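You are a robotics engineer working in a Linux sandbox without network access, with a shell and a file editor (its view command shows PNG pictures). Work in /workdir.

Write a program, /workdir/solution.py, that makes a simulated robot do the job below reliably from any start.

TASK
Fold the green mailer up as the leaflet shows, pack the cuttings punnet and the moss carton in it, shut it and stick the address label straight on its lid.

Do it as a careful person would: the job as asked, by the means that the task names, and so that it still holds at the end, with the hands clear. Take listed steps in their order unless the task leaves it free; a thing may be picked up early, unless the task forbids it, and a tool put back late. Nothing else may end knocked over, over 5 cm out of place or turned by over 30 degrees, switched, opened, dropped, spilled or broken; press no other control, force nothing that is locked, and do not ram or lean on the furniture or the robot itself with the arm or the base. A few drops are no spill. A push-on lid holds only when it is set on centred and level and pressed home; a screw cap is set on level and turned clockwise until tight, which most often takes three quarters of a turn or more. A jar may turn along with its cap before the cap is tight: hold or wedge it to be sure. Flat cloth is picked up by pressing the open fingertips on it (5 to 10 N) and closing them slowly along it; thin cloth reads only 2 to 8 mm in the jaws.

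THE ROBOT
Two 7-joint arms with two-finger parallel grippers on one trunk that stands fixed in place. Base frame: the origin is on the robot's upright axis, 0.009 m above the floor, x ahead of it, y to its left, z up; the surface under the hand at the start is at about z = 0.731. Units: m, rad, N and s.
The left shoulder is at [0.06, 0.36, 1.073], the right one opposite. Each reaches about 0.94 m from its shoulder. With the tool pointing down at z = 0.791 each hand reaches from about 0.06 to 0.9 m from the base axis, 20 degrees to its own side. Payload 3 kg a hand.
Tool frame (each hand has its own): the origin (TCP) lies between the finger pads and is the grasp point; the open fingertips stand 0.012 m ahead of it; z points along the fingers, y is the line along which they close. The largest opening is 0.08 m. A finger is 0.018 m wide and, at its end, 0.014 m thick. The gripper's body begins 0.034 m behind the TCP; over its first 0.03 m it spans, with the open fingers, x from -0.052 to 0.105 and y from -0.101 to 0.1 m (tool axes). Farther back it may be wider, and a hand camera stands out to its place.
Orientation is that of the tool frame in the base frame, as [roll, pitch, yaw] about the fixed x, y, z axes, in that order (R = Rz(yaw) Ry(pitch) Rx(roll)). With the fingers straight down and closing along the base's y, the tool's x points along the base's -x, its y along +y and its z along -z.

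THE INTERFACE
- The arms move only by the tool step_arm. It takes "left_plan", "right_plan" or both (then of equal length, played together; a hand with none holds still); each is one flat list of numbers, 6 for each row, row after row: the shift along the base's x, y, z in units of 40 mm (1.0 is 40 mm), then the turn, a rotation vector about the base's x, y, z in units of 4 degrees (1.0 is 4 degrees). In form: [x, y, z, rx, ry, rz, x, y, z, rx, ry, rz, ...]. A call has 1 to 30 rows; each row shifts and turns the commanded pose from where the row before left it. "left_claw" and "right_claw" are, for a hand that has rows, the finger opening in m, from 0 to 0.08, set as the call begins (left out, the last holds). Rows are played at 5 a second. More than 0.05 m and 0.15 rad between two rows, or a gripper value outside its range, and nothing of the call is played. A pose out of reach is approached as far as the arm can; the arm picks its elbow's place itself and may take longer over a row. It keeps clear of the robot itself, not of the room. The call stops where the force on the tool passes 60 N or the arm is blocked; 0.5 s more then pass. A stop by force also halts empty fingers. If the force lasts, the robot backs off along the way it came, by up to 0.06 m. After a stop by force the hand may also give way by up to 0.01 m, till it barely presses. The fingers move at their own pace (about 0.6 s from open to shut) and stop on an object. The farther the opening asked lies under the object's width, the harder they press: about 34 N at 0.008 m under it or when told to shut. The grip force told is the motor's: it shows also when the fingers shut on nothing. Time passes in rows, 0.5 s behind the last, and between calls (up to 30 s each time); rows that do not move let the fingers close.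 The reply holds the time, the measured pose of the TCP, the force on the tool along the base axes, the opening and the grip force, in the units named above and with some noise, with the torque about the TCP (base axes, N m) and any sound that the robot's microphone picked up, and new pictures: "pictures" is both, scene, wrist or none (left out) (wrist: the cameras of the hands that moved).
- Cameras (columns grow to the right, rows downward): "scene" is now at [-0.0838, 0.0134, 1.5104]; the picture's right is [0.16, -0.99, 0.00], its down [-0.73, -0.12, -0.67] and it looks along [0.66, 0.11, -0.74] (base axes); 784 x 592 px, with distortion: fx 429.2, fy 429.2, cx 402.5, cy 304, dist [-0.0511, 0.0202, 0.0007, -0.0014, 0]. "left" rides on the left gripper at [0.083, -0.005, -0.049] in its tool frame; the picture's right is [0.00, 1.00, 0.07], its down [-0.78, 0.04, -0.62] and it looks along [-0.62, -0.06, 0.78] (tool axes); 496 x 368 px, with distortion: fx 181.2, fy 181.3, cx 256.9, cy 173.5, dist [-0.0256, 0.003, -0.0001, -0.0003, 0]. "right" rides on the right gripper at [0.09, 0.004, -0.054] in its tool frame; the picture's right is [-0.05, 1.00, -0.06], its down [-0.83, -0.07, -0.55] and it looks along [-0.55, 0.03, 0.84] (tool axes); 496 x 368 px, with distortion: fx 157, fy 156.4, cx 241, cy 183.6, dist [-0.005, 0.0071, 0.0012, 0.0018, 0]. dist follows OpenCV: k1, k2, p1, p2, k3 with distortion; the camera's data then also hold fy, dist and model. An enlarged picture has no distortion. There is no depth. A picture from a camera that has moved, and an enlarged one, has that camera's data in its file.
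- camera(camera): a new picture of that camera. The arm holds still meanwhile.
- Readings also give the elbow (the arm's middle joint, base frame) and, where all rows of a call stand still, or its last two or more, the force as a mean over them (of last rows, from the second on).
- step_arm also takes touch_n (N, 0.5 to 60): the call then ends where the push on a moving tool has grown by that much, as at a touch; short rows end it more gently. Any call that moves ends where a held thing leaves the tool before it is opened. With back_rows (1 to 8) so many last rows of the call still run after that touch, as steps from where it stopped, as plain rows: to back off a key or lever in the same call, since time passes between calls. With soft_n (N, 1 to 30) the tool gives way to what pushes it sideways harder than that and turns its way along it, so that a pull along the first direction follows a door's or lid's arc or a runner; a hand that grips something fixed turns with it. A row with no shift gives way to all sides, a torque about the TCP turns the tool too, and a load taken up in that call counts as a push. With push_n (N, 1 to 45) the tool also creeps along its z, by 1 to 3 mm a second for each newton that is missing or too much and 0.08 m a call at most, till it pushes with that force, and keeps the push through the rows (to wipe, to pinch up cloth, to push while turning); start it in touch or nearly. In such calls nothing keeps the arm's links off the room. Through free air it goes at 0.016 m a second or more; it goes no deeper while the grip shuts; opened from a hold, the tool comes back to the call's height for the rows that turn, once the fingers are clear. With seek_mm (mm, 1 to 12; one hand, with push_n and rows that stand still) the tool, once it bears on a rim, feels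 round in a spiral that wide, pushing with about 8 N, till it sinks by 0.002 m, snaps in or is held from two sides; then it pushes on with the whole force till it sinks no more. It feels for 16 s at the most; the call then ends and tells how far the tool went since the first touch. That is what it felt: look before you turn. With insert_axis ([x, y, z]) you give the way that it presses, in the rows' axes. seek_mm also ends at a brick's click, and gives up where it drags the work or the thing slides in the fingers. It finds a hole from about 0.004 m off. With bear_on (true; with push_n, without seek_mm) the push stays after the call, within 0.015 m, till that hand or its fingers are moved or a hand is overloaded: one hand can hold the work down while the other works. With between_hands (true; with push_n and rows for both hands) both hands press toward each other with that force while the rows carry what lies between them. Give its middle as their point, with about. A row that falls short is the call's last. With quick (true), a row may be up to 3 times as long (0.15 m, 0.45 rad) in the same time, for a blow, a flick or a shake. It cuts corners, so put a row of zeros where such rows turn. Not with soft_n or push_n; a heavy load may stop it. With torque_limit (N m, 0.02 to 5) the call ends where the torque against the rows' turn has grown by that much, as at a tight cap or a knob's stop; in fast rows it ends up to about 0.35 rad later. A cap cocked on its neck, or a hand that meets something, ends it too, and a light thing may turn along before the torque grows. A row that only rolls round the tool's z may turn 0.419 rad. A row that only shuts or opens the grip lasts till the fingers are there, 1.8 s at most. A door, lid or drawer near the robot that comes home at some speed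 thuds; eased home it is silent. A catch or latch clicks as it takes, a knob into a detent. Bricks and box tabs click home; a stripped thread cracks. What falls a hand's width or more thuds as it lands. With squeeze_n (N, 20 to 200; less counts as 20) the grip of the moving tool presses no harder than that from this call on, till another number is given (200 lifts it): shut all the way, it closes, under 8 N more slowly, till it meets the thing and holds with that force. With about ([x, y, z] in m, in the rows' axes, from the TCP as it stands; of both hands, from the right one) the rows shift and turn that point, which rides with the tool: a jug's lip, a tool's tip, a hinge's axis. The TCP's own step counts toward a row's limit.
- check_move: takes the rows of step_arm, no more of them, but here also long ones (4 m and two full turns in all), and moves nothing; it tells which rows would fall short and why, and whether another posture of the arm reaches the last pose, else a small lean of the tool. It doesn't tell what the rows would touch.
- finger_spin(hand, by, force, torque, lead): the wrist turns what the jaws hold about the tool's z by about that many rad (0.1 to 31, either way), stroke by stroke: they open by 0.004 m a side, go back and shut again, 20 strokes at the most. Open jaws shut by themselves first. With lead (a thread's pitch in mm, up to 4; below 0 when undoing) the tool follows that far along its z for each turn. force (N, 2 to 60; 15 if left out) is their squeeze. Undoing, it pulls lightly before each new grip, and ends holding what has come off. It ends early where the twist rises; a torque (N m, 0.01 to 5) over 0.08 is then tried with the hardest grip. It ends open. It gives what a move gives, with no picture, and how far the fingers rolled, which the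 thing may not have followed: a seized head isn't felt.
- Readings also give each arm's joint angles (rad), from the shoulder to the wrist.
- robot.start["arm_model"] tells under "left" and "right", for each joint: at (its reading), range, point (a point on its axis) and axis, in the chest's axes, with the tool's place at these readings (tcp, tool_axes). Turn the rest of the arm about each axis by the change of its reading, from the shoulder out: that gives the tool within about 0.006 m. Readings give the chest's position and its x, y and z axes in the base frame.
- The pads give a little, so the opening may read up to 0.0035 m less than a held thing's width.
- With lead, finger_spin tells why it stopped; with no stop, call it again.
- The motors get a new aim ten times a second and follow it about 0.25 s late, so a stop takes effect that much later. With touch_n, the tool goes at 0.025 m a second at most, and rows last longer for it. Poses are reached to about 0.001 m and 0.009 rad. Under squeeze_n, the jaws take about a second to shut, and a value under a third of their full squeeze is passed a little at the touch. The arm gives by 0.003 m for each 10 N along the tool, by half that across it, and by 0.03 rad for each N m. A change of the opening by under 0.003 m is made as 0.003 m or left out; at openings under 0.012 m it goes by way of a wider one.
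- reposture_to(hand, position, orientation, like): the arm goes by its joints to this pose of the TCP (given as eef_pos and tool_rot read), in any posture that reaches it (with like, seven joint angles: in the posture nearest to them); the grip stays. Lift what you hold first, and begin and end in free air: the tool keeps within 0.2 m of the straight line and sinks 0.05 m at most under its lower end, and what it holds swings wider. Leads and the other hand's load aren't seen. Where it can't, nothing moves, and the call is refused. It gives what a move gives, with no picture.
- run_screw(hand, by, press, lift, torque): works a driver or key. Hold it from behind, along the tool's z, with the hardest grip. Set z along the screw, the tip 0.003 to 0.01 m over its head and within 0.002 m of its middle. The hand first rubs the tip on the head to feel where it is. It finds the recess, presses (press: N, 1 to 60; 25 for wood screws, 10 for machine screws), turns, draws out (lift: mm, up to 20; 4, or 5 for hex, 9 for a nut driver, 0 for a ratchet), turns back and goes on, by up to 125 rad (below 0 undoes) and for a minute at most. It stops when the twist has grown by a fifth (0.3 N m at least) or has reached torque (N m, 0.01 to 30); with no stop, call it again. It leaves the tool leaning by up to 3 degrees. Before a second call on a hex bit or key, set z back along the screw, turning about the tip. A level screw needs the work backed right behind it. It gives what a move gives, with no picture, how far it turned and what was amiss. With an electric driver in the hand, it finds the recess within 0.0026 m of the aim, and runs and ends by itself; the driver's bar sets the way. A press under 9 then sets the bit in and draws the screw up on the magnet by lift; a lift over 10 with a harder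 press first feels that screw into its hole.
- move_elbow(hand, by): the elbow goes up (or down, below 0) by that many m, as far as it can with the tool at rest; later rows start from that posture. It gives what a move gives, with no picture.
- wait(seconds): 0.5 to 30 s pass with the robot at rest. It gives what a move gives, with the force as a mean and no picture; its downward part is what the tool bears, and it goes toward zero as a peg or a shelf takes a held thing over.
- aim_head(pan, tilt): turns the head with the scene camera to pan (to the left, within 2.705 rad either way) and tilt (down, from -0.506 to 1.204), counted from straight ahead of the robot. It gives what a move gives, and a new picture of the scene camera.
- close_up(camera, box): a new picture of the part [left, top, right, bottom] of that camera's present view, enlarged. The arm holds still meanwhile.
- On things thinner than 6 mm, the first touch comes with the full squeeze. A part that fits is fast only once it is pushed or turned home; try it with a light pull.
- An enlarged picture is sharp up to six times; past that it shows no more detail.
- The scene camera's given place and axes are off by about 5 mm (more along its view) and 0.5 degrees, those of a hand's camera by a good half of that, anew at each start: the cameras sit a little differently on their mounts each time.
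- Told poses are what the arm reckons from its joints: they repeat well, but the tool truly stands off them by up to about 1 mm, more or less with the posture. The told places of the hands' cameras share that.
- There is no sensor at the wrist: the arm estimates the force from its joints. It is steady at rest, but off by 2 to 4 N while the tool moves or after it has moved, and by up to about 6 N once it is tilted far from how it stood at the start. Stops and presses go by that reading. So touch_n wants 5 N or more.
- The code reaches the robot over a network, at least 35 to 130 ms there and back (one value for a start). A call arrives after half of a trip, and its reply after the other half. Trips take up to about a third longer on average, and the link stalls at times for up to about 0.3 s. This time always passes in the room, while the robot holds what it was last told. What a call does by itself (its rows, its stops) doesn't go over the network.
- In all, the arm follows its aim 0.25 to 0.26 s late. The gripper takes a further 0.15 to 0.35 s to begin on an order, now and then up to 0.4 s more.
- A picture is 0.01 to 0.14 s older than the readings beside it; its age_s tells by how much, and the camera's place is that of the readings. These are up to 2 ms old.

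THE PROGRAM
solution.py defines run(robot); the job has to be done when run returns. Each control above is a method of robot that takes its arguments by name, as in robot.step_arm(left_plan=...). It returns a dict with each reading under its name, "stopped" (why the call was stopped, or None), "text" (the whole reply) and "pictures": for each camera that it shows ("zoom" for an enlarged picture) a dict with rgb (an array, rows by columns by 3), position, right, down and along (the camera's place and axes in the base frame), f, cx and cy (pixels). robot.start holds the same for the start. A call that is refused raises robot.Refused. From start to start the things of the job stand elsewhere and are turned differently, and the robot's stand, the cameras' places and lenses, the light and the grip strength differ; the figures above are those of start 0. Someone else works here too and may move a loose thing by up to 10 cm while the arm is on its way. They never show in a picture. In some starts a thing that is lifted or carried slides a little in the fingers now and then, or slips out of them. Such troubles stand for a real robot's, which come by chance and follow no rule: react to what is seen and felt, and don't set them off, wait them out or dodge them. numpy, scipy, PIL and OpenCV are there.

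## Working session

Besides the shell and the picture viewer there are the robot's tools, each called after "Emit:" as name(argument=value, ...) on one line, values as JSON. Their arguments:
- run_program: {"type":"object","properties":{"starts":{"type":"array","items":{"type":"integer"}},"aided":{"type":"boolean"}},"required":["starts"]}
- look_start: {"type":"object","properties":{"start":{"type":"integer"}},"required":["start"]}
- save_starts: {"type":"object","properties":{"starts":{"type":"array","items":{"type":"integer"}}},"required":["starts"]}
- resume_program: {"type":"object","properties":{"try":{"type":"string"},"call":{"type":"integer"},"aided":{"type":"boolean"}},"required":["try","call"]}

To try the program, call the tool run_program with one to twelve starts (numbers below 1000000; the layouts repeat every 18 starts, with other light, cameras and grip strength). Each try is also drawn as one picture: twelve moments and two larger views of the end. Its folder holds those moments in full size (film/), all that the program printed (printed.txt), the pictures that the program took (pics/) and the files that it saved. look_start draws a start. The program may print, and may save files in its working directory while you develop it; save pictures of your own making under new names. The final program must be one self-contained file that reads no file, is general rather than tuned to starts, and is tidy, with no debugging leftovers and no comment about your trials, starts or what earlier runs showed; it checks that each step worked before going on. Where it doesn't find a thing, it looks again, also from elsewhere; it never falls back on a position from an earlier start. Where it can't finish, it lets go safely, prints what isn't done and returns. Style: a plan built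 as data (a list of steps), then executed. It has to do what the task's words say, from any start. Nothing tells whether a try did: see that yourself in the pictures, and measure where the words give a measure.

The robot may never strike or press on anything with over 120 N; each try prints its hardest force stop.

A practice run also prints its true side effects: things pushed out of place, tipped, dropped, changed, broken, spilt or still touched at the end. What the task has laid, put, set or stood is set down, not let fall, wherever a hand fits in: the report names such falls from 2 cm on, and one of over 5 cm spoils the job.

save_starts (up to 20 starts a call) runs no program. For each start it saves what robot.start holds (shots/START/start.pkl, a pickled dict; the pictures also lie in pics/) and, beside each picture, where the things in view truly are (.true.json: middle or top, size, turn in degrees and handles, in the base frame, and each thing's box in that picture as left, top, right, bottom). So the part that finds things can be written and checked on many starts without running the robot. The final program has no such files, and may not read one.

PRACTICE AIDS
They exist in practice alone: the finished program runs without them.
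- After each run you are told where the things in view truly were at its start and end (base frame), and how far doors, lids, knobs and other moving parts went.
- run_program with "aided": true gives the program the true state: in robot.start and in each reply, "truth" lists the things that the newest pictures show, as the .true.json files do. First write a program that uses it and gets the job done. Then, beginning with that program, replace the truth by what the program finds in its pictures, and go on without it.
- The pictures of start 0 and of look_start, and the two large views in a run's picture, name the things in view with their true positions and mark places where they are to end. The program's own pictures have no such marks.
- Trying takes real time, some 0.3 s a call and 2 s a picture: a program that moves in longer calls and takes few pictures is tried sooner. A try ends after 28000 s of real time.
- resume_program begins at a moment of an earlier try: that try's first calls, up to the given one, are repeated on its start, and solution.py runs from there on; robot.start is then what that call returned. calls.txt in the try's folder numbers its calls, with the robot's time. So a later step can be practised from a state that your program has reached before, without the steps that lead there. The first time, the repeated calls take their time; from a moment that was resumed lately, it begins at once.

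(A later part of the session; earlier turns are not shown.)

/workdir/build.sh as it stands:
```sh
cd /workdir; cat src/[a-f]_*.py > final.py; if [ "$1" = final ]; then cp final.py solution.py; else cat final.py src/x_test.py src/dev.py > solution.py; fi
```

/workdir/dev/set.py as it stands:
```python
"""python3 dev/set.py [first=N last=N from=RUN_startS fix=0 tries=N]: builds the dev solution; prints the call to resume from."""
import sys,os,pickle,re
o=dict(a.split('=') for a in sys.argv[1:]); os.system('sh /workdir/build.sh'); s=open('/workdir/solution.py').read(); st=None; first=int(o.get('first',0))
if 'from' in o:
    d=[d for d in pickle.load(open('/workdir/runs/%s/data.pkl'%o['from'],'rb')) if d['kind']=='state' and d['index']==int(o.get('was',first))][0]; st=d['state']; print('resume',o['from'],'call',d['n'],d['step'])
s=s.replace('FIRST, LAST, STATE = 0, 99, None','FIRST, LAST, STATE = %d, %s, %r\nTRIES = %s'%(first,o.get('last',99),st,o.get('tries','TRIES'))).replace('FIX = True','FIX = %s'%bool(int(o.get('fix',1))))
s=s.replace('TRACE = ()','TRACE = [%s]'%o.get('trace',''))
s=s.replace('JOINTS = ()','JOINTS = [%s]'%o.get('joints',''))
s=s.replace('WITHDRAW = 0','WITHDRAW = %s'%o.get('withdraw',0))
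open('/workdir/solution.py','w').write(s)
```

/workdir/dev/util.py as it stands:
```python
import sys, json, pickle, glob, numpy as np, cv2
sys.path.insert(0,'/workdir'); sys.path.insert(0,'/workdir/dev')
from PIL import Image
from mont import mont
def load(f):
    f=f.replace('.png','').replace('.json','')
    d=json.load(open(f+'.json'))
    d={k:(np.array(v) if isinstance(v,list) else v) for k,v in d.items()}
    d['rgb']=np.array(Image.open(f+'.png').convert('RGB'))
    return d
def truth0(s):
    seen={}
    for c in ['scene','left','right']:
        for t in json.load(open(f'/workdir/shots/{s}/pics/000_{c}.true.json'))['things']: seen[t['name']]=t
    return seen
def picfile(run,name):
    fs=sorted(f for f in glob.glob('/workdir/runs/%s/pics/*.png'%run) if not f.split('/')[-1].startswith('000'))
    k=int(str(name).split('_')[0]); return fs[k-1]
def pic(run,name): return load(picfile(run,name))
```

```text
start 160: the program ran to its end; ended at 1055 s after 634 calls; force stops 0; side effects: none; picture: runs/075_start160/film.png
truly, at the start (base frame, m): green mailer middle [0.567, 0.185, 0.741], turned -114.0 degrees; cuttings punnet middle [0.538, -0.174, 0.75], turned 27.0 degrees; green mailer inside top [0.571, 0.183, 0.742], turned -114.0 degrees; moss carton middle [0.483, -0.404, 0.748], turned -122.0 degrees; address label middle [0.566, -0.281, 0.815], turned -89.0 degrees; label feeder middle [0.611, -0.28, 0.777], turned -89.0 degrees; green mailer front wall middle [0.492, 0.219, 0.741], turned to 0.0 degrees (shut 90.0, open 0.0); green mailer back wall middle [0.643, 0.15, 0.741], turned to -0.0 degrees (shut 90.0, open 0.0); green mailer left outer wall middle [0.617, 0.294, 0.741], turned to -0.0 degrees (shut 90.0,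 open 0.0); green mailer left front ear middle [0.537, 0.316, 0.741], turned to -0.0 degrees (shut 90.0, open 0.0); green mailer left back ear middle [0.686, 0.249, 0.741], turned to 0.0 degrees (shut 90.0, open 0.0); green mailer left wall top middle [0.631, 0.326, 0.741], turned to -0.0 degrees (shut 90.0, open 0.0); green mailer right outer wall middle [0.518, 0.075, 0.741], turned to -0.0 degrees (shut 90.0, open 0.0); mailer leaflet middle [0.776, -0.332, 0.881], turned -94.0 degrees; green mailer right front ear middle [0.449, 0.12, 0.741], turned to -0.0 degrees (shut 90.0, open 0.0); green mailer right back ear middle [0.597, 0.053, 0.741], turned to 0.0 degrees (shut 90.0, open 0.0)
truly, at the end (base frame, m): green mailer middle [0.513, 0.122, 0.741], turned -94.0 degrees; address label middle [0.512, 0.101, 0.803], turned -94.0 degrees; corner post middle [0.608, -0.566, 0.808], turned -59.0 degrees; corner post middle [0.628, -0.598, 0.808], turned -59.0 degrees; clear pane middle [0.479, -0.644, 0.796], turned -97.0 degrees; clear pane middle [0.438, -0.638, 0.796], turned -97.0 degrees; clear pane middle [0.516, -0.648, 0.796], turned -97.0 degrees; clear pane middle [0.553, -0.653, 0.796], turned -97.0 degrees; green mailer left wall top middle [0.519, 0.207, 0.804], turned to 94.1 degrees (shut 90.0, open 0.0); label feeder middle [0.611, -0.28, 0.777], turned -89.0 degrees; corner post middle [0.647, -0.629, 0.808], turned -59.0 degrees; mailer leaflet middle [0.776, -0.332, 0.881], turned -94.0 degrees; green mailer left outer wall middle [0.519, 0.21, 0.773], turned to 89.6 degrees (shut 90.0, open 0.0); green mailer left front ear middle [0.49, 0.208, 0.771], turned to 89.5 degrees (shut 90.0, open 0.0); green mailer left lid wing middle [0.52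, 0.195, 0.779], turned to 98.3 degrees (shut 90.0, open 0.0); corner post middle [0.666, -0.661, 0.808], turned -59.0 degrees
truly, parts that move: green mailer front wall turns from 90 (shut) to 0 (open) degrees: 0 at the start, 0 to 141.4 on the way, 89.3 at the end; green mailer back wall turns from 90 (shut) to 0 (open) degrees: -0 at the start, -0 to 146.5 on the way, 91.1 at the end; green mailer left outer wall turns from 90 (shut) to 0 (open) degrees: -0 at the start, -2 to 90.4 on the way, 89.6 at the end; green mailer left front ear turns from 90 (shut) to 0 (open) degrees: -0 at the start, -10.3 to 156.6 on the way, 89.5 at the end; green mailer left back ear turns from 90 (shut) to 0 (open) degrees: 0 at the start, -23.6 to 149.6 on the way, 89.5 at the end; green mailer left wall top turns from 90 (shut) to 0 (open) degrees: -0 at the start, -0.4 to 99.3 on the way, 94.1 at the end; green mailer right outer wall turns from 90 (shut) to 0 (open) degrees: -0 at the start, -2 to 90.4 on the way, 89.6 at the end; green mailer right front ear turns from 90 (shut) to 0 (open) degrees: -0 at the start, -10.3 to 152.3 on the way, 89.4 at the end
Could not fold the tuck flap: the tuck flap is not between the fingers
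The mailer is folded, packed, shut and labelled.

start 144: the program ran to its end; ended at 978 s after 600 calls; force stops 0; side effects: none; picture: runs/075_start144/film.png
truly, at the start (base frame, m): green mailer middle [0.658, 0.362, 0.733], turned 142.0 degrees; cuttings punnet middle [0.589, -0.063, 0.742], turned 52.0 degrees; green mailer inside top [0.656, 0.359, 0.734], turned 142.0 degrees; moss carton middle [0.621, -0.229, 0.74], turned -178.0 degrees; address label middle [0.699, -0.026, 0.807], turned -78.0 degrees; green mailer right lid wing middle [0.478, 0.293, 0.733], turned to 0.0 degrees (shut 90.0, open 0.0); green mailer right back ear middle [0.523, 0.363, 0.733], turned to 0.0 degrees (shut 90.0, open 0.0); green mailer lid middle [0.558, 0.232, 0.733], turned to -0.0 degrees (shut 90.0, open 0.0); green mailer tuck flap middle [0.51, 0.17, 0.733], turned to -0.0 degrees (shut 90.0, open 0.0); green mailer back wall middle [0.607, 0.296, 0.733], turned to -0.0 degrees (shut 90.0, open 0.0); green mailer right outer wall middle [0.563, 0.435, 0.733], turned to -0.0 degrees (shut 90.0, open 0.0); green mailer right wall top middle [0.536, 0.456, 0.733], turned to -0.0 degrees (shut 90.0, open 0.0); green mailer right inner wall middle [0.509, 0.477, 0.733], turned to -0.0 degrees (shut 90.0, open 0.0); label feeder middle [0.743, -0.016, 0.769], turned -78.0 degrees; clear pane middle [0.738, -0.352, 0.789], turned -47.0 degrees; clear pane middle [0.71, -0.378, 0.789], turned -47.0 degrees
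truly, at the end (base frame, m): green mailer middle [0.517, 0.15, 0.733], turned -76.0 degrees; address label middle [0.521, 0.131, 0.795], turned -76.0 degrees; clear pane middle [0.652, -0.432, 0.789], turned -47.0 degrees; light switch rocker middle [0.867, 0.434, 1.184], turned to 7.0 degrees (shut -7.0, open 7.0); clear pane middle [0.682, -0.404, 0.789], turned -47.0 degrees; green mailer left wall top middle [0.497, 0.233, 0.796], turned to 90.2 degrees (shut 90.0, open 0.0); clear pane middle [0.71, -0.378, 0.789], turned -47.0 degrees; green mailer left outer wall middle [0.496, 0.236, 0.764], turned to 89.6 degrees (shut 90.0, open 0.0); green mailer left lid wing middle [0.501, 0.222, 0.771], turned to 98.0 degrees (shut 90.0, open 0.0); green mailer left inner wall middle [0.498, 0.229, 0.765], turned to 89.1 degrees (shut 90.0, open 0.0); clear pane middle [0.738, -0.352, 0.789], turned -47.0 degrees; green mailer left front ear middle [0.469, 0.226, 0.763], turned to 89.5 degrees (shut 90.0, open 0.0); pane holder middle [0.695, -0.392, 0.744], turned -47.0 degrees; green mailer lid middle [0.518, 0.15, 0.793], turned to 91.5 degrees (shut 90.0, open 0.0)
truly, parts that move: green mailer right lid wing turns from 90 (shut) to 0 (open) degrees: 0 at the start, 0 to 166.4 on the way, 96.5 at the end; green mailer right back ear turns from 90 (shut) to 0 (open) degrees: 0 at the start, -23.1 to 155.8 on the way, 89.4 at the end; green mailer lid turns from 90 (shut) to 0 (open) degrees: -0 at the start, -88.1 to 91.5 on the way, 91.5 at the end; green mailer tuck flap turns from 90 (shut) to 0 (open) degrees: -0 at the start, -0 to 115.6 on the way, 88.1 at the end; green mailer back wall turns from 90 (shut) to 0 (open) degrees: -0 at the start, -0 to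 146.3 on the way, 91.1 at the end; green mailer right outer wall turns from 90 (shut) to 0 (open) degrees: -0 at the start, -2 to 90.4 on the way, 89.6 at the end; green mailer right wall top turns from 90 (shut) to 0 (open) degrees: -0 at the start, -0.3 to 92.3 on the way, 89 at the end; green mailer right inner wall turns from 90 (shut) to 0 (open) degrees: -0 at the start, -0 to 110.2 on the way, 90.3 at the end
The mailer is folded, packed, shut and labelled.

start 146: the program ran to its end; ended at 1157 s after 674 calls; force stops 0; side effects: none; picture: runs/075_start146/film.png
truly, at the start (base frame, m): green mailer middle [0.566, 0.419, 0.751], turned -59.0 degrees; cuttings punnet middle [0.54, -0.066, 0.761], turned 41.0 degrees; green mailer inside top [0.57, 0.421, 0.753], turned -59.0 degrees; moss carton middle [0.483, 0.06, 0.759], turned 93.0 degrees; address label middle [0.593, 0.098, 0.825], turned -69.0 degrees; green mailer left wall top middle [0.487, 0.552, 0.751], turned to -0.0 degrees (shut 90.0, open 0.0); green mailer left outer wall middle [0.505, 0.522, 0.751], turned to -0.0 degrees (shut 90.0, open 0.0); green mailer left inner wall middle [0.469, 0.581, 0.751], turned to -0.0 degrees (shut 90.0, open 0.0); green mailer left front ear middle [0.441, 0.469, 0.751], turned to -0.0 degrees (shut 90.0, open 0.0); green mailer left back ear middle [0.581, 0.553, 0.751], turned to 0.0 degrees (shut 90.0, open 0.0); green mailer front wall middle [0.496, 0.377, 0.751], turned to 0.0 degrees (shut 90.0, open 0.0); green mailer back wall middle [0.638, 0.462, 0.751], turned to -0.0 degrees (shut 90.0, open 0.0); green mailer left lid wing middle [0.656, 0.59, 0.751], turned to 0.0 degrees (shut 90.0, open 0.0); green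 mailer lid middle [0.707, 0.504, 0.751], turned to -0.0 degrees (shut 90.0, open 0.0); clear pane middle [0.552, -0.254, 0.804], turned -135.0 degrees; green mailer right front ear middle [0.552, 0.285, 0.751], turned to -0.0 degrees (shut 90.0, open 0.0)
truly, at the end (base frame, m): green mailer middle [0.489, 0.293, 0.751], turned -83.0 degrees; address label middle [0.49, 0.274, 0.814], turned -83.0 degrees; green mailer left wall top middle [0.479, 0.377, 0.814], turned to 90.7 degrees (shut 90.0, open 0.0); green mailer left lid wing middle [0.481, 0.366, 0.789], turned to 98.0 degrees (shut 90.0, open 0.0); green mailer lid middle [0.489, 0.293, 0.812], turned to 91.5 degrees (shut 90.0, open 0.0); green mailer left outer wall middle [0.478, 0.38, 0.783], turned to 89.6 degrees (shut 90.0, open 0.0); green mailer left inner wall middle [0.479, 0.373, 0.784], turned to 88.7 degrees (shut 90.0, open 0.0); green mailer left front ear middle [0.45, 0.374, 0.782], turned to 89.5 degrees (shut 90.0, open 0.0); clear pane middle [0.627, -0.328, 0.804], turned -135.0 degrees; clear pane middle [0.605, -0.306, 0.804], turned -135.0 degrees; clear pane middle [0.577, -0.279, 0.804], turned -135.0 degrees; green mailer back wall middle [0.539, 0.299, 0.783], turned to 91.1 degrees (shut 90.0, open 0.0); clear pane middle [0.552, -0.254, 0.804], turned -135.0 degrees; green mailer front wall middle [0.437, 0.286, 0.783], turned to 89.3 degrees (shut 90.0, open 0.0); green mailer tuck flap middle [0.44, 0.287, 0.782], turned to 88.1 degrees (shut 90.0, open 0.0); green mailer right wall top middle [0.499, 0.208, 0.815], turned to 89.7 degrees (shut 90.0, open 0.0)
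truly, parts that move: green mailer left wall top turns from 90 (shut) to 0 (open) degrees: -0 at the start, -0.4 to 99.5 on the way, 90.7 at the end; green mailer left outer wall turns from 90 (shut) to 0 (open) degrees: -0 at the start, -2 to 90.4 on the way, 89.6 at the end; green mailer left inner wall turns from 90 (shut) to 0 (open) degrees: -0 at the start, -0 to 109.4 on the way, 88.7 at the end; green mailer left front ear turns from 90 (shut) to 0 (open) degrees: -0 at the start, -10.7 to 154.9 on the way, 89.5 at the end; green mailer left back ear turns from 90 (shut) to 0 (open) degrees: 0 at the start, -23.2 to 150.8 on the way, 89.5 at the end; green mailer front wall turns from 90 (shut) to 0 (open) degrees: 0 at the start, 0 to 141.6 on the way, 89.3 at the end; green mailer back wall turns from 90 (shut) to 0 (open) degrees: -0 at the start, -0 to 146.9 on the way, 91.1 at the end; green mailer left lid wing turns from 90 (shut) to 0 (open) degrees: 0 at the start, 0 to 165 on the way, 98 at the end
Could not fold the right wing: the right lid wing stands at 79 degrees
The mailer is folded, packed, shut and labelled.

start 147: the program ran to its end; ended at 1097 s after 645 calls; force stops 0; side effects: none; picture: runs/075_start147/film.png
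truly, at the start (base frame, m): green mailer middle [0.595, 0.171, 0.749], turned -5.0 degrees; cuttings punnet middle [0.42, -0.282, 0.759], turned 0.0 degrees; green mailer inside top [0.595, 0.175, 0.751], turned -5.0 degrees; moss carton middle [0.423, -0.09, 0.756], turned -154.0 degrees; address label middle [0.535, -0.141, 0.823], turned -109.0 degrees; mailer leaflet middle [0.722, -0.269, 0.889], turned -100.0 degrees; label feeder middle [0.578, -0.156, 0.785], turned -109.0 degrees; green mailer lid middle [0.61, 0.335, 0.749], turned to -0.0 degrees (shut 90.0, open 0.0); green mailer back wall middle [0.603, 0.254, 0.749], turned to -0.0 degrees (shut 90.0, open 0.0); green mailer left lid wing middle [0.511, 0.344, 0.749], turned to 0.0 degrees (shut 90.0, open 0.0); green mailer left back ear middle [0.495, 0.262, 0.749], turned to 0.0 degrees (shut 90.0, open 0.0); green mailer tuck flap middle [0.617, 0.412, 0.749], turned to -0.0 degrees (shut 90.0, open 0.0); green mailer right lid wing middle [0.71, 0.326, 0.749], turned to 0.0 degrees (shut 90.0, open 0.0); corner post middle [0.535, -0.502, 0.811], turned -95.0 degrees; green mailer right back ear middle [0.71, 0.243, 0.749], turned to 0.0 degrees (shut 90.0, open 0.0); light switch rocker middle [0.877, 0.227, 1.201], turned to 7.0 degrees (shut -7.0, open 7.0)
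truly, at the end (base frame, m): green mailer middle [0.458, 0.195, 0.749], turned -95.0 degrees; address label middle [0.454, 0.176, 0.812], turned -95.0 degrees; corner post middle [0.535, -0.502, 0.811], turned -95.0 degrees; clear pane middle [0.455, -0.49, 0.801], turned -127.0 degrees; corner post middle [0.532, -0.536, 0.811], turned -95.0 degrees; clear pane middle [0.427, -0.469, 0.801], turned -127.0 degrees; clear pane middle [0.397, -0.446, 0.801], turned -127.0 degrees; corner post middle [0.528, -0.57, 0.811], turned -95.0 degrees; clear pane middle [0.369, -0.425, 0.801], turned -127.0 degrees; green mailer left wall top middle [0.466, 0.28, 0.812], turned to 94.8 degrees (shut 90.0, open 0.0); corner post middle [0.525, -0.605, 0.811], turned -95.0 degrees; pane holder middle [0.412, -0.457, 0.759], turned -127.0 degrees; green mailer left outer wall middle [0.466, 0.283, 0.781], turned to 89.6 degrees (shut 90.0, open 0.0); green mailer left lid wing middle [0.466, 0.268, 0.787], turned to 97.7 degrees (shut 90.0, open 0.0); post holder middle [0.53, -0.553, 0.76], turned -95.0 degrees; green mailer left inner wall middle [0.466, 0.276, 0.781], turned to 84.6 degrees (shut 90.0, open 0.0)
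truly, parts that move: green mailer lid turns from 90 (shut) to 0 (open) degrees: -0 at the start, -86.9 to 91.5 on the way, 91.5 at the end; green mailer back wall turns from 90 (shut) to 0 (open) degrees: -0 at the start, -0 to 146.1 on the way, 91.1 at the end; green mailer left lid wing turns from 90 (shut) to 0 (open) degrees: 0 at the start, 0 to 163.9 on the way, 97.7 at the end; green mailer left back ear turns from 90 (shut) to 0 (open) degrees: 0 at the start, -22.7 to 151 on the way, 89.5 at the end; green mailer tuck flap turns from 90 (shut) to 0 (open) degrees: -0 at the start, -0 to 114 on the way, 88.1 at the end; green mailer right lid wing turns from 90 (shut) to 0 (open) degrees: 0 at the start, 0 to 167.9 on the way, 99.5 at the end; green mailer right back ear turns from 90 (shut) to 0 (open) degrees: 0 at the start, -23 to 153.3 on the way, 89.4 at the end; light switch rocker turns from -7 (shut) to 7 (open) degrees: 7 at the start, 7 to 7 on the way, 7 at the end
Could not fold the right wing: the right lid wing stands at 70 degrees
The mailer is folded, packed, shut and labelled.

start 149: the program ran to its end; ended at 1082 s after 610 calls; force stops 0; side effects: none; picture: runs/075_start149/film.png
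truly, at the start (base frame, m): green mailer middle [0.608, 0.361, 0.736], turned -168.0 degrees; cuttings punnet middle [0.576, 0.036, 0.745], turned -162.0 degrees; green mailer inside top [0.609, 0.357, 0.737], turned -168.0 degrees; moss carton middle [0.51, -0.251, 0.743], turned -84.0 degrees; address label middle [0.543, -0.083, 0.81], turned -71.0 degrees; green mailer right outer wall middle [0.491, 0.336, 0.736], turned to -0.0 degrees (shut 90.0, open 0.0); green mailer right front ear middle [0.486, 0.418, 0.736], turned to -0.0 degrees (shut 90.0, open 0.0); green mailer front wall middle [0.591, 0.442, 0.736], turned to 0.0 degrees (shut 90.0, open 0.0); label feeder middle [0.586, -0.068, 0.772], turned -71.0 degrees; green mailer right wall top middle [0.457, 0.328, 0.736], turned to -0.0 degrees (shut 90.0, open 0.0); green mailer right back ear middle [0.52, 0.259, 0.736], turned to 0.0 degrees (shut 90.0, open 0.0); green mailer back wall middle [0.626, 0.28, 0.736], turned to -0.0 degrees (shut 90.0, open 0.0); green mailer right inner wall middle [0.424, 0.321, 0.736], turned to -0.0 degrees (shut 90.0, open 0.0); green mailer left front ear middle [0.696, 0.464, 0.736], turned to -0.0 degrees (shut 90.0, open 0.0); green mailer left outer wall middle [0.725, 0.387, 0.736], turned to -0.0 degrees (shut 90.0, open 0.0); green mailer right lid wing middle [0.545, 0.179, 0.736], turned to 0.0 degrees (shut 90.0, open 0.0)
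truly, at the end (base frame, m): green mailer middle [0.474, 0.189, 0.736], turned -94.0 degrees; address label middle [0.477, 0.17, 0.799], turned -94.0 degrees; clear pane middle [0.507, -0.448, 0.79], turned -116.0 degrees; clear pane middle [0.47, -0.43, 0.79], turned -116.0 degrees; clear pane middle [0.54, -0.464, 0.79], turned -116.0 degrees; clear pane middle [0.572, -0.48, 0.79], turned -116.0 degrees; corner post middle [0.648, -0.487, 0.801], turned -107.0 degrees; corner post middle [0.659, -0.452, 0.801], turned -107.0 degrees; corner post middle [0.638, -0.522, 0.801], turned -107.0 degrees; green mailer left wall top middle [0.48, 0.274, 0.799], turned to 94.8 degrees (shut 90.0, open 0.0); corner post middle [0.67, -0.417, 0.801], turned -107.0 degrees; pane holder middle [0.521, -0.455, 0.747], turned -116.0 degrees; green mailer left outer wall middle [0.481, 0.277, 0.768], turned to 89.6 degrees (shut 90.0, open 0.0); green mailer left lid wing middle [0.48, 0.249, 0.782], turned to 139.2 degrees (shut 90.0, open 0.0); green mailer left inner wall middle [0.48, 0.27, 0.768], turned to 84.6 degrees (shut 90.0, open 0.0); green mailer left front ear middle [0.451, 0.276, 0.766], turned to 89.4 degrees (shut 90.0, open 0.0)
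truly, parts that move: green mailer right outer wall turns from 90 (shut) to 0 (open) degrees: -0 at the start, -1.8 to 90.4 on the way, 89.6 at the end; green mailer right front ear turns from 90 (shut) to 0 (open) degrees: -0 at the start, -11.1 to 149.9 on the way, 89.4 at the end; green mailer front wall turns from 90 (shut) to 0 (open) degrees: 0 at the start, 0 to 141.8 on the way, 89.3 at the end; green mailer right wall top turns from 90 (shut) to 0 (open) degrees: -0 at the start, -0.3 to 91.8 on the way, 91.5 at the end; green mailer right back ear turns from 90 (shut) to 0 (open) degrees: 0 at the start, -23.2 to 153.4 on the way, 89.4 at the end; green mailer back wall turns from 90 (shut) to 0 (open) degrees: -0 at the start, -0 to 146.1 on the way, 91.1 at the end; green mailer right inner wall turns from 90 (shut) to 0 (open) degrees: -0 at the start, -0 to 107.3 on the way, 87.9 at the end; green mailer left front ear turns from 90 (shut) to 0 (open) degrees: -0 at the start, -11.1 to 153.8 on the way, 89.4 at the end
The mailer is folded, packed, shut and labelled.

start 150: the program ran to its end; ended at 1013 s after 608 calls; force stops 0; side effects: none; picture: runs/075_start150/film.png
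truly, at the start (base frame, m): green mailer middle [0.575, 0.301, 0.751], turned -103.0 degrees; cuttings punnet middle [0.467, 0.021, 0.76], turned -71.0 degrees; green mailer inside top [0.579, 0.3, 0.752], turned -103.0 degrees; moss carton middle [0.635, -0.192, 0.758], turned 95.0 degrees; address label middle [0.586, -0.029, 0.825], turned -77.0 degrees; green mailer left front ear middle [0.52, 0.424, 0.751], turned to -0.0 degrees (shut 90.0, open 0.0); green mailer left outer wall middle [0.602, 0.417, 0.751], turned to -0.0 degrees (shut 90.0, open 0.0); green mailer left wall top middle [0.61, 0.451, 0.751], turned to -0.0 degrees (shut 90.0, open 0.0); green mailer left inner wall middle [0.618, 0.484, 0.751], turned to -0.0 degrees (shut 90.0, open 0.0); green mailer front wall middle [0.494, 0.32, 0.751], turned to 0.0 degrees (shut 90.0, open 0.0); label feeder middle [0.63, -0.019, 0.787], turned -77.0 degrees; green mailer left back ear middle [0.679, 0.387, 0.751], turned to 0.0 degrees (shut 90.0, open 0.0); green mailer back wall middle [0.656, 0.282, 0.751], turned to -0.0 degrees (shut 90.0, open 0.0); green mailer right front ear middle [0.471, 0.215, 0.751], turned to -0.0 degrees (shut 90.0, open 0.0); green mailer left lid wing middle [0.758, 0.36, 0.751], turned to 0.0 degrees (shut 90.0, open 0.0); green mailer right outer wall middle [0.547, 0.184, 0.751], turned to -0.0 degrees (shut 90.0, open 0.0)
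truly, at the end (base frame, m): green mailer middle [0.458, 0.203, 0.751], turned -82.0 degrees; address label middle [0.459, 0.185, 0.813], turned -81.0 degrees; light switch rocker middle [0.824, 0.425, 1.202], turned to 7.0 degrees (shut -7.0, open 7.0); clear pane middle [0.62, -0.415, 0.805], turned -106.0 degrees; green mailer left wall top middle [0.446, 0.287, 0.814], turned to 91.3 degrees (shut 90.0, open 0.0); clear pane middle [0.656, -0.425, 0.805], turned -106.0 degrees; clear pane middle [0.695, -0.436, 0.805], turned -106.0 degrees; green mailer left lid wing middle [0.449, 0.277, 0.789], turned to 96.4 degrees (shut 90.0, open 0.0); green mailer left outer wall middle [0.446, 0.29, 0.783], turned to 89.6 degrees (shut 90.0, open 0.0); green mailer left inner wall middle [0.447, 0.283, 0.783], turned to 88.0 degrees (shut 90.0, open 0.0); green mailer left front ear middle [0.417, 0.283, 0.781], turned to 89.4 degrees (shut 90.0, open 0.0); clear pane middle [0.73, -0.446, 0.805], turned -106.0 degrees; green mailer lid middle [0.459, 0.203, 0.811], turned to 91.5 degrees (shut 90.0, open 0.0); pane holder middle [0.675, -0.431, 0.762], turned -106.0 degrees; green mailer back wall middle [0.509, 0.21, 0.782], turned to 91.1 degrees (shut 90.0, open 0.0); green mailer tuck flap middle [0.41, 0.196, 0.781], turned to 88.1 degrees (shut 90.0, open 0.0)
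truly, parts that move: green mailer left front ear turns from 90 (shut) to 0 (open) degrees: -0 at the start, -13.5 to 155.5 on the way, 89.4 at the end; green mailer left outer wall turns from 90 (shut) to 0 (open) degrees: -0 at the start, -2 to 90.4 on the way, 89.6 at the end; green mailer left wall top turns from 90 (shut) to 0 (open) degrees: -0 at the start, -0.4 to 99.2 on the way, 91.3 at the end; green mailer left inner wall turns from 90 (shut) to 0 (open) degrees: -0 at the start, -0 to 104.9 on the way, 88 at the end; green mailer front wall turns from 90 (shut) to 0 (open) degrees: 0 at the start, 0 to 142.9 on the way, 89.2 at the end; green mailer left back ear turns from 90 (shut) to 0 (open) degrees: 0 at the start, -22.3 to 150.5 on the way, 89.5 at the end; green mailer back wall turns from 90 (shut) to 0 (open) degrees: -0 at the start, -0 to 146.1 on the way, 91.1 at the end; green mailer right front ear turns from 90 (shut) to 0 (open) degrees: -0 at the start, -13.5 to 150.9 on the way, 89.4 at the end
The mailer is folded, packed, shut and labelled.

start 152: the program ran to its end; ended at 1013 s after 610 calls; force stops 0; side effects: none; picture: runs/075_start152/film.png
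truly, at the start (base frame, m): green mailer middle [0.573, 0.37, 0.734], turned 31.0 degrees; cuttings punnet middle [0.488, 0.036, 0.743], turned 1.0 degrees; green mailer inside top [0.571, 0.373, 0.735], turned 31.0 degrees; moss carton middle [0.493, -0.136, 0.741], turned 11.0 degrees; address label middle [0.612, 0.047, 0.808], turned -92.0 degrees; green mailer back wall middle [0.53, 0.441, 0.734], turned to -0.0 degrees (shut 90.0, open 0.0); label feeder middle [0.657, 0.046, 0.77], turned -92.0 degrees; green mailer lid middle [0.488, 0.51, 0.734], turned to -0.0 degrees (shut 90.0, open 0.0); green mailer right back ear middle [0.623, 0.495, 0.734], turned to 0.0 degrees (shut 90.0, open 0.0); green mailer left back ear middle [0.439, 0.384, 0.734], turned to 0.0 degrees (shut 90.0, open 0.0); green mailer right outer wall middle [0.676, 0.432, 0.734], turned to -0.0 degrees (shut 90.0, open 0.0); green mailer left outer wall middle [0.47, 0.308, 0.734], turned to -0.0 degrees (shut 90.0, open 0.0); green mailer right lid wing middle [0.574, 0.562, 0.734], turned to 0.0 degrees (shut 90.0, open 0.0); green mailer front wall middle [0.616, 0.299, 0.734], turned to 0.0 degrees (shut 90.0, open 0.0); green mailer left lid wing middle [0.402, 0.459, 0.734], turned to 0.0 degrees (shut 90.0, open 0.0); light switch rocker middle [0.857, 0.432, 1.185], turned to 7.0 degrees (shut -7.0, open 7.0)
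truly, at the end (base frame, m): green mailer middle [0.486, 0.234, 0.734], turned -86.0 degrees; address label middle [0.485, 0.214, 0.796], turned -86.0 degrees; clear pane middle [0.515, -0.429, 0.785], turned -80.0 degrees; clear pane middle [0.481, -0.434, 0.785], turned -80.0 degrees; clear pane middle [0.552, -0.422, 0.785], turned -80.0 degrees; green mailer left wall top middle [0.48, 0.319, 0.797], turned to 89.2 degrees (shut 90.0, open 0.0); clear pane middle [0.583, -0.417, 0.785], turned -80.0 degrees; light switch rocker middle [0.857, 0.432, 1.185], turned to 7.0 degrees (shut -7.0, open 7.0); green mailer left lid wing middle [0.482, 0.308, 0.772], turned to 97.2 degrees (shut 90.0, open 0.0); green mailer left outer wall middle [0.479, 0.323, 0.766], turned to 89.6 degrees (shut 90.0, open 0.0); corner post middle [0.648, -0.334, 0.796], turned -55.0 degrees; green mailer left inner wall middle [0.48, 0.315, 0.766], turned to 90.2 degrees (shut 90.0, open 0.0); corner post middle [0.668, -0.362, 0.796], turned -55.0 degrees; corner post middle [0.628, -0.305, 0.796], turned -55.0 degrees; pane holder middle [0.534, -0.425, 0.744], turned -80.0 degrees; green mailer left front ear middle [0.45, 0.317, 0.764], turned to 89.4 degrees (shut 90.0, open 0.0)
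truly, parts that move: green mailer back wall turns from 90 (shut) to 0 (open) degrees: -0 at the start, -0 to 147.2 on the way, 91.1 at the end; green mailer lid turns from 90 (shut) to 0 (open) degrees: -0 at the start, -87.7 to 91.5 on the way, 91.5 at the end; green mailer right back ear turns from 90 (shut) to 0 (open) degrees: 0 at the start, -26 to 153.3 on the way, 89.4 at the end; green mailer left back ear turns from 90 (shut) to 0 (open) degrees: 0 at the start, -24 to 149.7 on the way, 89.5 at the end; green mailer right outer wall turns from 90 (shut) to 0 (open) degrees: -0 at the start, -2 to 90.4 on the way, 89.6 at the end; green mailer left outer wall turns from 90 (shut) to 0 (open) degrees: -0 at the start, -2 to 90.4 on the way, 89.6 at the end; green mailer right lid wing turns from 90 (shut) to 0 (open) degrees: 0 at the start, 0 to 165.2 on the way, 97.5 at the end; green mailer front wall turns from 90 (shut) to 0 (open) degrees: 0 at the start, 0 to 141.5 on the way, 89.3 at the end
The mailer is folded, packed, shut and labelled.

start 148: the program ran to its end; ended at 1122 s after 645 calls; force stops 0; side effects: cuttings punnet was let fall 2 cm into its place; picture: runs/075_start148/film.png
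truly, at the start (base frame, m): green mailer middle [0.574, 0.393, 0.744], turned -55.0 degrees; cuttings punnet middle [0.711, -0.023, 0.754], turned -146.0 degrees; green mailer inside top [0.578, 0.396, 0.746], turned -55.0 degrees; moss carton middle [0.586, 0.096, 0.751], turned 122.0 degrees; address label middle [0.687, 0.115, 0.818], turned -53.0 degrees; label feeder middle [0.723, 0.142, 0.78], turned -53.0 degrees; clear pane middle [0.642, -0.272, 0.795], turned -75.0 degrees; clear pane middle [0.675, -0.263, 0.795], turned -75.0 degrees; clear pane middle [0.711, -0.253, 0.795], turned -75.0 degrees; green mailer left front ear middle [0.446, 0.434, 0.744], turned to -0.0 degrees (shut 90.0, open 0.0); clear pane middle [0.741, -0.245, 0.795], turned -75.0 degrees; green mailer front wall middle [0.507, 0.346, 0.744], turned to 0.0 degrees (shut 90.0, open 0.0); pane holder middle [0.693, -0.258, 0.754], turned -75.0 degrees; green mailer left outer wall middle [0.505, 0.492, 0.744], turned to -0.0 degrees (shut 90.0, open 0.0); green mailer left wall top middle [0.485, 0.52, 0.744], turned to -0.0 degrees (shut 90.0, open 0.0); green mailer right front ear middle [0.569, 0.258, 0.744], turned to -0.0 degrees (shut 90.0, open 0.0)
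truly, at the end (base frame, m): green mailer middle [0.513, 0.269, 0.744], turned -78.0 degrees; address label middle [0.519, 0.25, 0.807], turned -78.0 degrees; green mailer left wall top middle [0.495, 0.352, 0.807], turned to 89.7 degrees (shut 90.0, open 0.0); green mailer left lid wing middle [0.499, 0.341, 0.782], turned to 97.8 degrees (shut 90.0, open 0.0); green mailer left outer wall middle [0.494, 0.355, 0.776], turned to 89.6 degrees (shut 90.0, open 0.0); green mailer left inner wall middle [0.496, 0.348, 0.776], turned to 89.7 degrees (shut 90.0, open 0.0); green mailer lid middle [0.513, 0.269, 0.805], turned to 91.5 degrees (shut 90.0, open 0.0); green mailer left front ear middle [0.467, 0.346, 0.774], turned to 89.5 degrees (shut 90.0, open 0.0); green mailer back wall middle [0.563, 0.279, 0.776], turned to 91.2 degrees (shut 90.0, open 0.0); clear pane middle [0.642, -0.272, 0.795], turned -75.0 degrees; green mailer front wall middle [0.462, 0.258, 0.775], turned to 89.2 degrees (shut 90.0, open 0.0); green mailer tuck flap middle [0.465, 0.259, 0.774], turned to 88.1 degrees (shut 90.0, open 0.0); green mailer right wall top middle [0.531, 0.185, 0.807], turned to 90.2 degrees (shut 90.0, open 0.0); clear pane middle [0.675, -0.263, 0.795], turned -75.0 degrees; green mailer right lid wing middle [0.53, 0.196, 0.782], turned to 96.3 degrees (shut 90.0, open 0.0); green mailer right inner wall middle [0.53, 0.189, 0.776], turned to 89.1 degrees (shut 90.0, open 0.0)
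truly, parts that move: green mailer left front ear turns from 90 (shut) to 0 (open) degrees: -0 at the start, -9.2 to 157.3 on the way, 89.5 at the end; green mailer front wall turns from 90 (shut) to 0 (open) degrees: 0 at the start, 0 to 140.9 on the way, 89.2 at the end; green mailer left outer wall turns from 90 (shut) to 0 (open) degrees: -0 at the start, -2 to 90.4 on the way, 89.6 at the end; green mailer left wall top turns from 90 (shut) to 0 (open) degrees: -0 at the start, -0.4 to 99.3 on the way, 89.7 at the end; green mailer right front ear turns from 90 (shut) to 0 (open) degrees: -0 at the start, -9.2 to 151.5 on the way, 89.4 at the end; green mailer right inner wall turns from 90 (shut) to 0 (open) degrees: -0 at the start, -0 to 106.3 on the way, 89.1 at the end; green mailer left inner wall turns from 90 (shut) to 0 (open) degrees: -0 at the start, -0 to 110.3 on the way, 89.7 at the end; green mailer left back ear turns from 90 (shut) to 0 (open) degrees: 0 at the start, -22.8 to 149.8 on the way, 89.5 at the end
Could not pack the carton: stopped in row 11 (right hand): the held thing left the tool; the commanded pose is now the measured one
The mailer is folded, packed, shut and labelled.

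start 153: the program ran to its end; ended at 977 s after 594 calls; force stops 0; side effects: none; picture: runs/075_start153/film.png
truly, at the start (base frame, m): green mailer middle [0.603, 0.159, 0.744], turned 151.0 degrees; cuttings punnet middle [0.427, -0.384, 0.753], turned 6.0 degrees; green mailer inside top [0.601, 0.156, 0.745], turned 151.0 degrees; moss carton middle [0.389, -0.173, 0.75], turned 57.0 degrees; address label middle [0.472, -0.237, 0.818], turned -121.0 degrees; label feeder middle [0.51, -0.26, 0.78], turned -121.0 degrees; green mailer left outer wall middle [0.708, 0.101, 0.744], turned to -0.0 degrees (shut 90.0, open 0.0); green mailer left front ear middle [0.736, 0.178, 0.744], turned to -0.0 degrees (shut 90.0, open 0.0); green mailer front wall middle [0.643, 0.232, 0.744], turned to 0.0 degrees (shut 90.0, open 0.0); green mailer left back ear middle [0.657, 0.036, 0.744], turned to 0.0 degrees (shut 90.0, open 0.0); green mailer left wall top middle [0.738, 0.084, 0.744], turned to -0.0 degrees (shut 90.0, open 0.0); green mailer back wall middle [0.562, 0.087, 0.744], turned to -0.0 degrees (shut 90.0, open 0.0); green mailer left inner wall middle [0.768, 0.068, 0.744], turned to -0.0 degrees (shut 90.0, open 0.0); green mailer right outer wall middle [0.498, 0.217, 0.744], turned to -0.0 degrees (shut 90.0, open 0.0); green mailer left lid wing middle [0.611, -0.033, 0.744], turned to 0.0 degrees (shut 90.0, open 0.0); green mailer lid middle [0.523, 0.015, 0.744], turned to -0.0 degrees (shut 90.0, open 0.0)
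truly, at the end (base frame, m): green mailer middle [0.431, 0.137, 0.744], turned -97.0 degrees; address label middle [0.428, 0.116, 0.806], turned -97.0 degrees; corner post middle [0.546, -0.58, 0.808], turned -94.0 degrees; mailer leaflet middle [0.698, -0.364, 0.884], turned -94.0 degrees; clear pane middle [0.448, -0.567, 0.797], turned -66.0 degrees; clear pane middle [0.419, -0.58, 0.797], turned -66.0 degrees; corner post middle [0.544, -0.616, 0.808], turned -94.0 degrees; clear pane middle [0.383, -0.596, 0.797], turned -66.0 degrees; corner post middle [0.541, -0.652, 0.808], turned -94.0 degrees; label feeder middle [0.51, -0.26, 0.78], turned -121.0 degrees; green mailer left wall top middle [0.441, 0.221, 0.807], turned to 90.9 degrees (shut 90.0, open 0.0); clear pane middle [0.35, -0.611, 0.797], turned -66.0 degrees; corner post middle [0.539, -0.687, 0.808], turned -94.0 degrees; pane holder middle [0.401, -0.588, 0.754], turned -66.0 degrees; green mailer left outer wall middle [0.441, 0.225, 0.776], turned to 89.6 degrees (shut 90.0, open 0.0); green mailer left lid wing middle [0.441, 0.21, 0.782], turned to 98.3 degrees (shut 90.0, open 0.0)
truly, parts that move: green mailer left outer wall turns from 90 (shut) to 0 (open) degrees: -0 at the start, -2 to 90.4 on the way, 89.6 at the end; green mailer left front ear turns from 90 (shut) to 0 (open) degrees: -0 at the start, -9.3 to 153.6 on the way, 89.4 at the end; green mailer front wall turns from 90 (shut) to 0 (open) degrees: 0 at the start, 0 to 141 on the way, 89.3 at the end; green mailer left back ear turns from 90 (shut) to 0 (open) degrees: 0 at the start, -23.5 to 151.9 on the way, 89.5 at the end; green mailer left wall top turns from 90 (shut) to 0 (open) degrees: -0 at the start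, -0.4 to 98.4 on the way, 90.9 at the end; green mailer back wall turns from 90 (shut) to 0 (open) degrees: -0 at the start, -0 to 146.5 on the way, 91.1 at the end; green mailer left inner wall turns from 90 (shut) to 0 (open) degrees: -0 at the start, -0 to 110.1 on the way, 88.5 at the end; green mailer right outer wall turns from 90 (shut) to 0 (open) degrees: -0 at the start, -2 to 90.4 on the way, 89.6 at the end
The mailer is folded, packed, shut and labelled.
```

```bash
cd /workdir; for s in 149 148; do echo == $s; sed -n '/STEP 16/,/STEP 24/p' runs/075_start$s/log.txt | cut -c1-110; done
```

```text
== 149
343 630s STEP 16 fold the left wing | before: 18 4
349 634s   look 090 0.80  low=90? lwt=90? liw=90? 
362 665s   look 093 0.73  fw=92? llw=94? 
362 665s STEP 17 put the box in place | before: 5 4
367 669s   look 096 0.76  
367 669s STEP 18 fold the right wing | before: 3 2
377 683s   look 099 0.73  fw=97? 
388 700s   look 102 0.79  fw=90? 
401 730s   look 105 0.69  rlw=94? 
401 730s STEP 19 draw the box near | before: 16 6
411 748s   look 108 0.84  
414 757s STEP 20 fold the tuck flap | before: 4 2
421 764s   look 111 0.84  
431 777s   look 114 0.78  
444 808s   look 117 0.77  l=-55? tf=67? 
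444 808s STEP 21 pack the punnet | before: 20 6
447 812s   find punnet 120_right True
459 838s   rode 121_right [0.48 0.61]
462 842s   find punnet 123_right True
467 845s   look 124 0.80  
467 845s STEP 22 pack the carton | before: 17 4
470 849s   find carton 127_right True
483 876s   rode 128_right [0.44 0.69]
486 879s   find carton 130_right True
491 887s   find carton 131_right True
497 892s   look 132 0.82  
497 892s STEP 23 shut the lid | before: 18 4
505 902s   look 135 0.86  
527 950s   look 138 0.81  l=87? tf=90? 
527 950s STEP 24 set the box clear | before: 19 28
== 148
319 545s STEP 16 fold the left wing | before: 23 5
325 551s   look 081 0.81  low=90? lwt=90? liw=90? 
338 581s   look 084 0.75  llw=94? 
338 581s STEP 17 put the box in place | before: 5 5
338 581s STEP 18 fold the right wing | before: 0 0
348 594s   look 087 0.71  fw=91? 
358 609s   look 090 0.79  
371 638s   look 093 0.77  rlw=94? 
371 638s STEP 19 draw the box near | before: 22 8
380 654s   look 096 0.82  
383 665s STEP 20 fold the tuck flap | before: 2 5
392 674s   look 099 0.80  
402 686s   look 102 0.79  
415 717s   look 105 0.74  bw=91? l=-55? tf=67? 
415 717s STEP 21 pack the punnet | before: 22 6
418 722s   find punnet 108_right True
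430 745s   rode 109_right [0.66 0.97]
433 750s   find punnet 111_right True
438 753s   look 112 0.79  
438 753s STEP 22 pack the carton | before: 21 21
441 756s   find carton 115_right True
447 768s   > heard: thud
447 768s   > stopped in row 11 (right hand): the held thing left the tool; the comm
448 770s !! Could not pack the carton: stopped in row 11 (right hand): the held thing left the tool; the comma
472 838s   look 116 0.81  l=-50? 
481 857s   find carton 119_right True
484 859s   find carton 120_right True
487 864s   find carton 121_right True
498 887s   find carton 122_right True
501 892s   find carton 123_right True
513 915s   rode 124_right [0.41 0.83]
516 919s   find carton 126_right True
521 924s   look 127 0.75  
521 924s STEP 23 shut the lid | before: 17 7
529 932s   look 130 0.80  
550 979s   look 133 0.84  l=87? tf=90? 
550 979s STEP 24 set the box clear | before: 22 14
```

```bash
cd /workdir; cat dev/m.py; ls runs/075_start149/pics | grep -E "^(12[0-9]|13[0-9]).*png" | tr '\n' ' '; python3 dev/m.py 075_start149 123,128,129,130,131,135 3 1
```

```text
"""python3 dev/m.py RUN_startS k1,k2,... [cols scale]: montage of the k-th pictures of a run -> /tmp/m.png"""
import sys; sys.path.insert(0,'/workdir/dev')
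from util import *
fs=[picfile(sys.argv[1],k) for k in sys.argv[2].split(',')]; print([f.split('/')[-1] for f in fs])
ims=[cv2.resize(np.array(Image.open(f).convert('RGB')),(640,480),interpolation=cv2.INTER_CUBIC) for f in fs]
mont(ims,'/tmp/m.png',int(sys.argv[3]) if len(sys.argv)>3 else min(3,len(fs)),float(sys.argv[4]) if len(sys.argv)>4 else 0.8)
120_left.png 125_right.png 129_right.png ['498_right.png', '517_right.png', '519_right.png', '522_right.png', '527_right.png', '540_scene.png']
```

View /tmp/m.png

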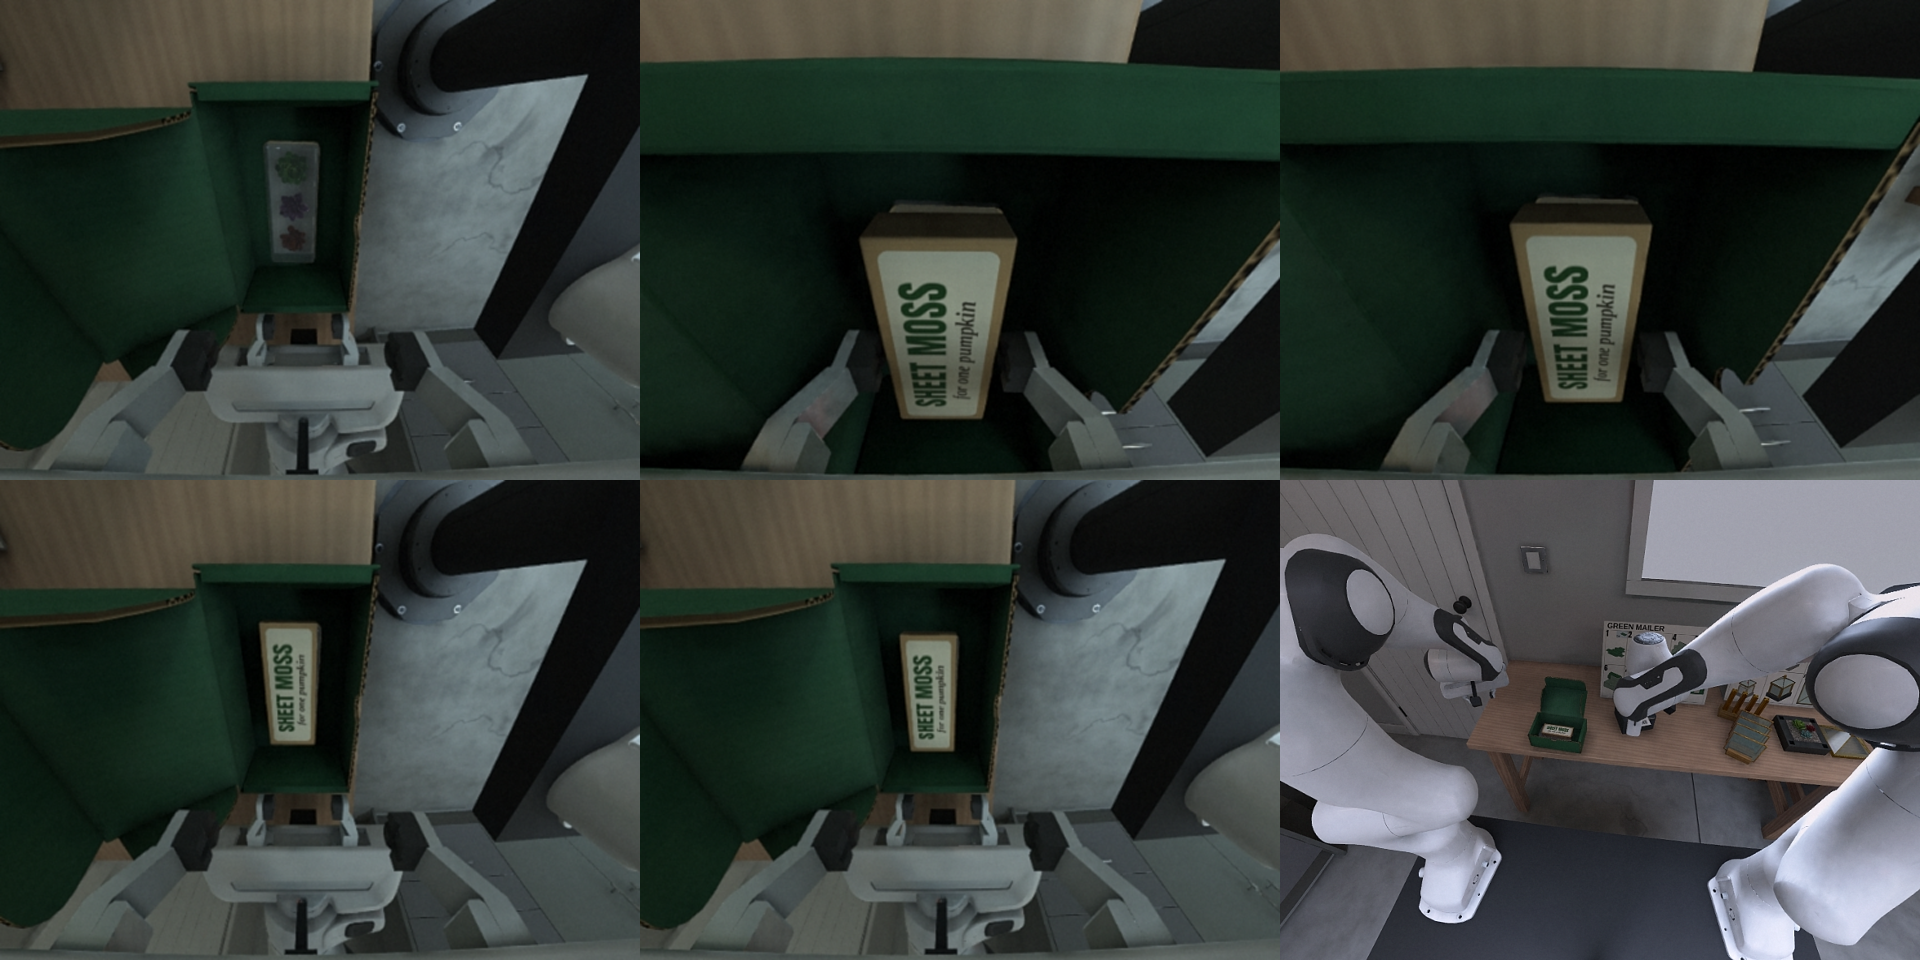

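```bash
cd /workdir; cat dev/peek.py | head -20; python3 dev/set.py first=23 last=23 from=075_start149 trace=23 fix=0
```

```text
import numpy as np
def run(robot):
    T = {}
    for c in ('scene', 'left', 'right'):
        r = robot.camera(camera=c)
        for t in r['truth']:
            T[t['name'].replace('green mailer ', '')] = t
    print({k: v['now'] for k, v in T.items() if 'now' in v and any(w in k for w in ('lid', 'flap', 'front wall', 'back wall'))})
    print({k: (v['centre'], v['yaw'], v.get('tilt')) for k, v in T.items() if k in ('green mailer', 'moss carton', 'cuttings punnet')})
    print({k: r[k] for k in r if k.endswith(('eef_pos', 'force', 'opening'))})
resume 075_start149 call 497 shut the lid
```

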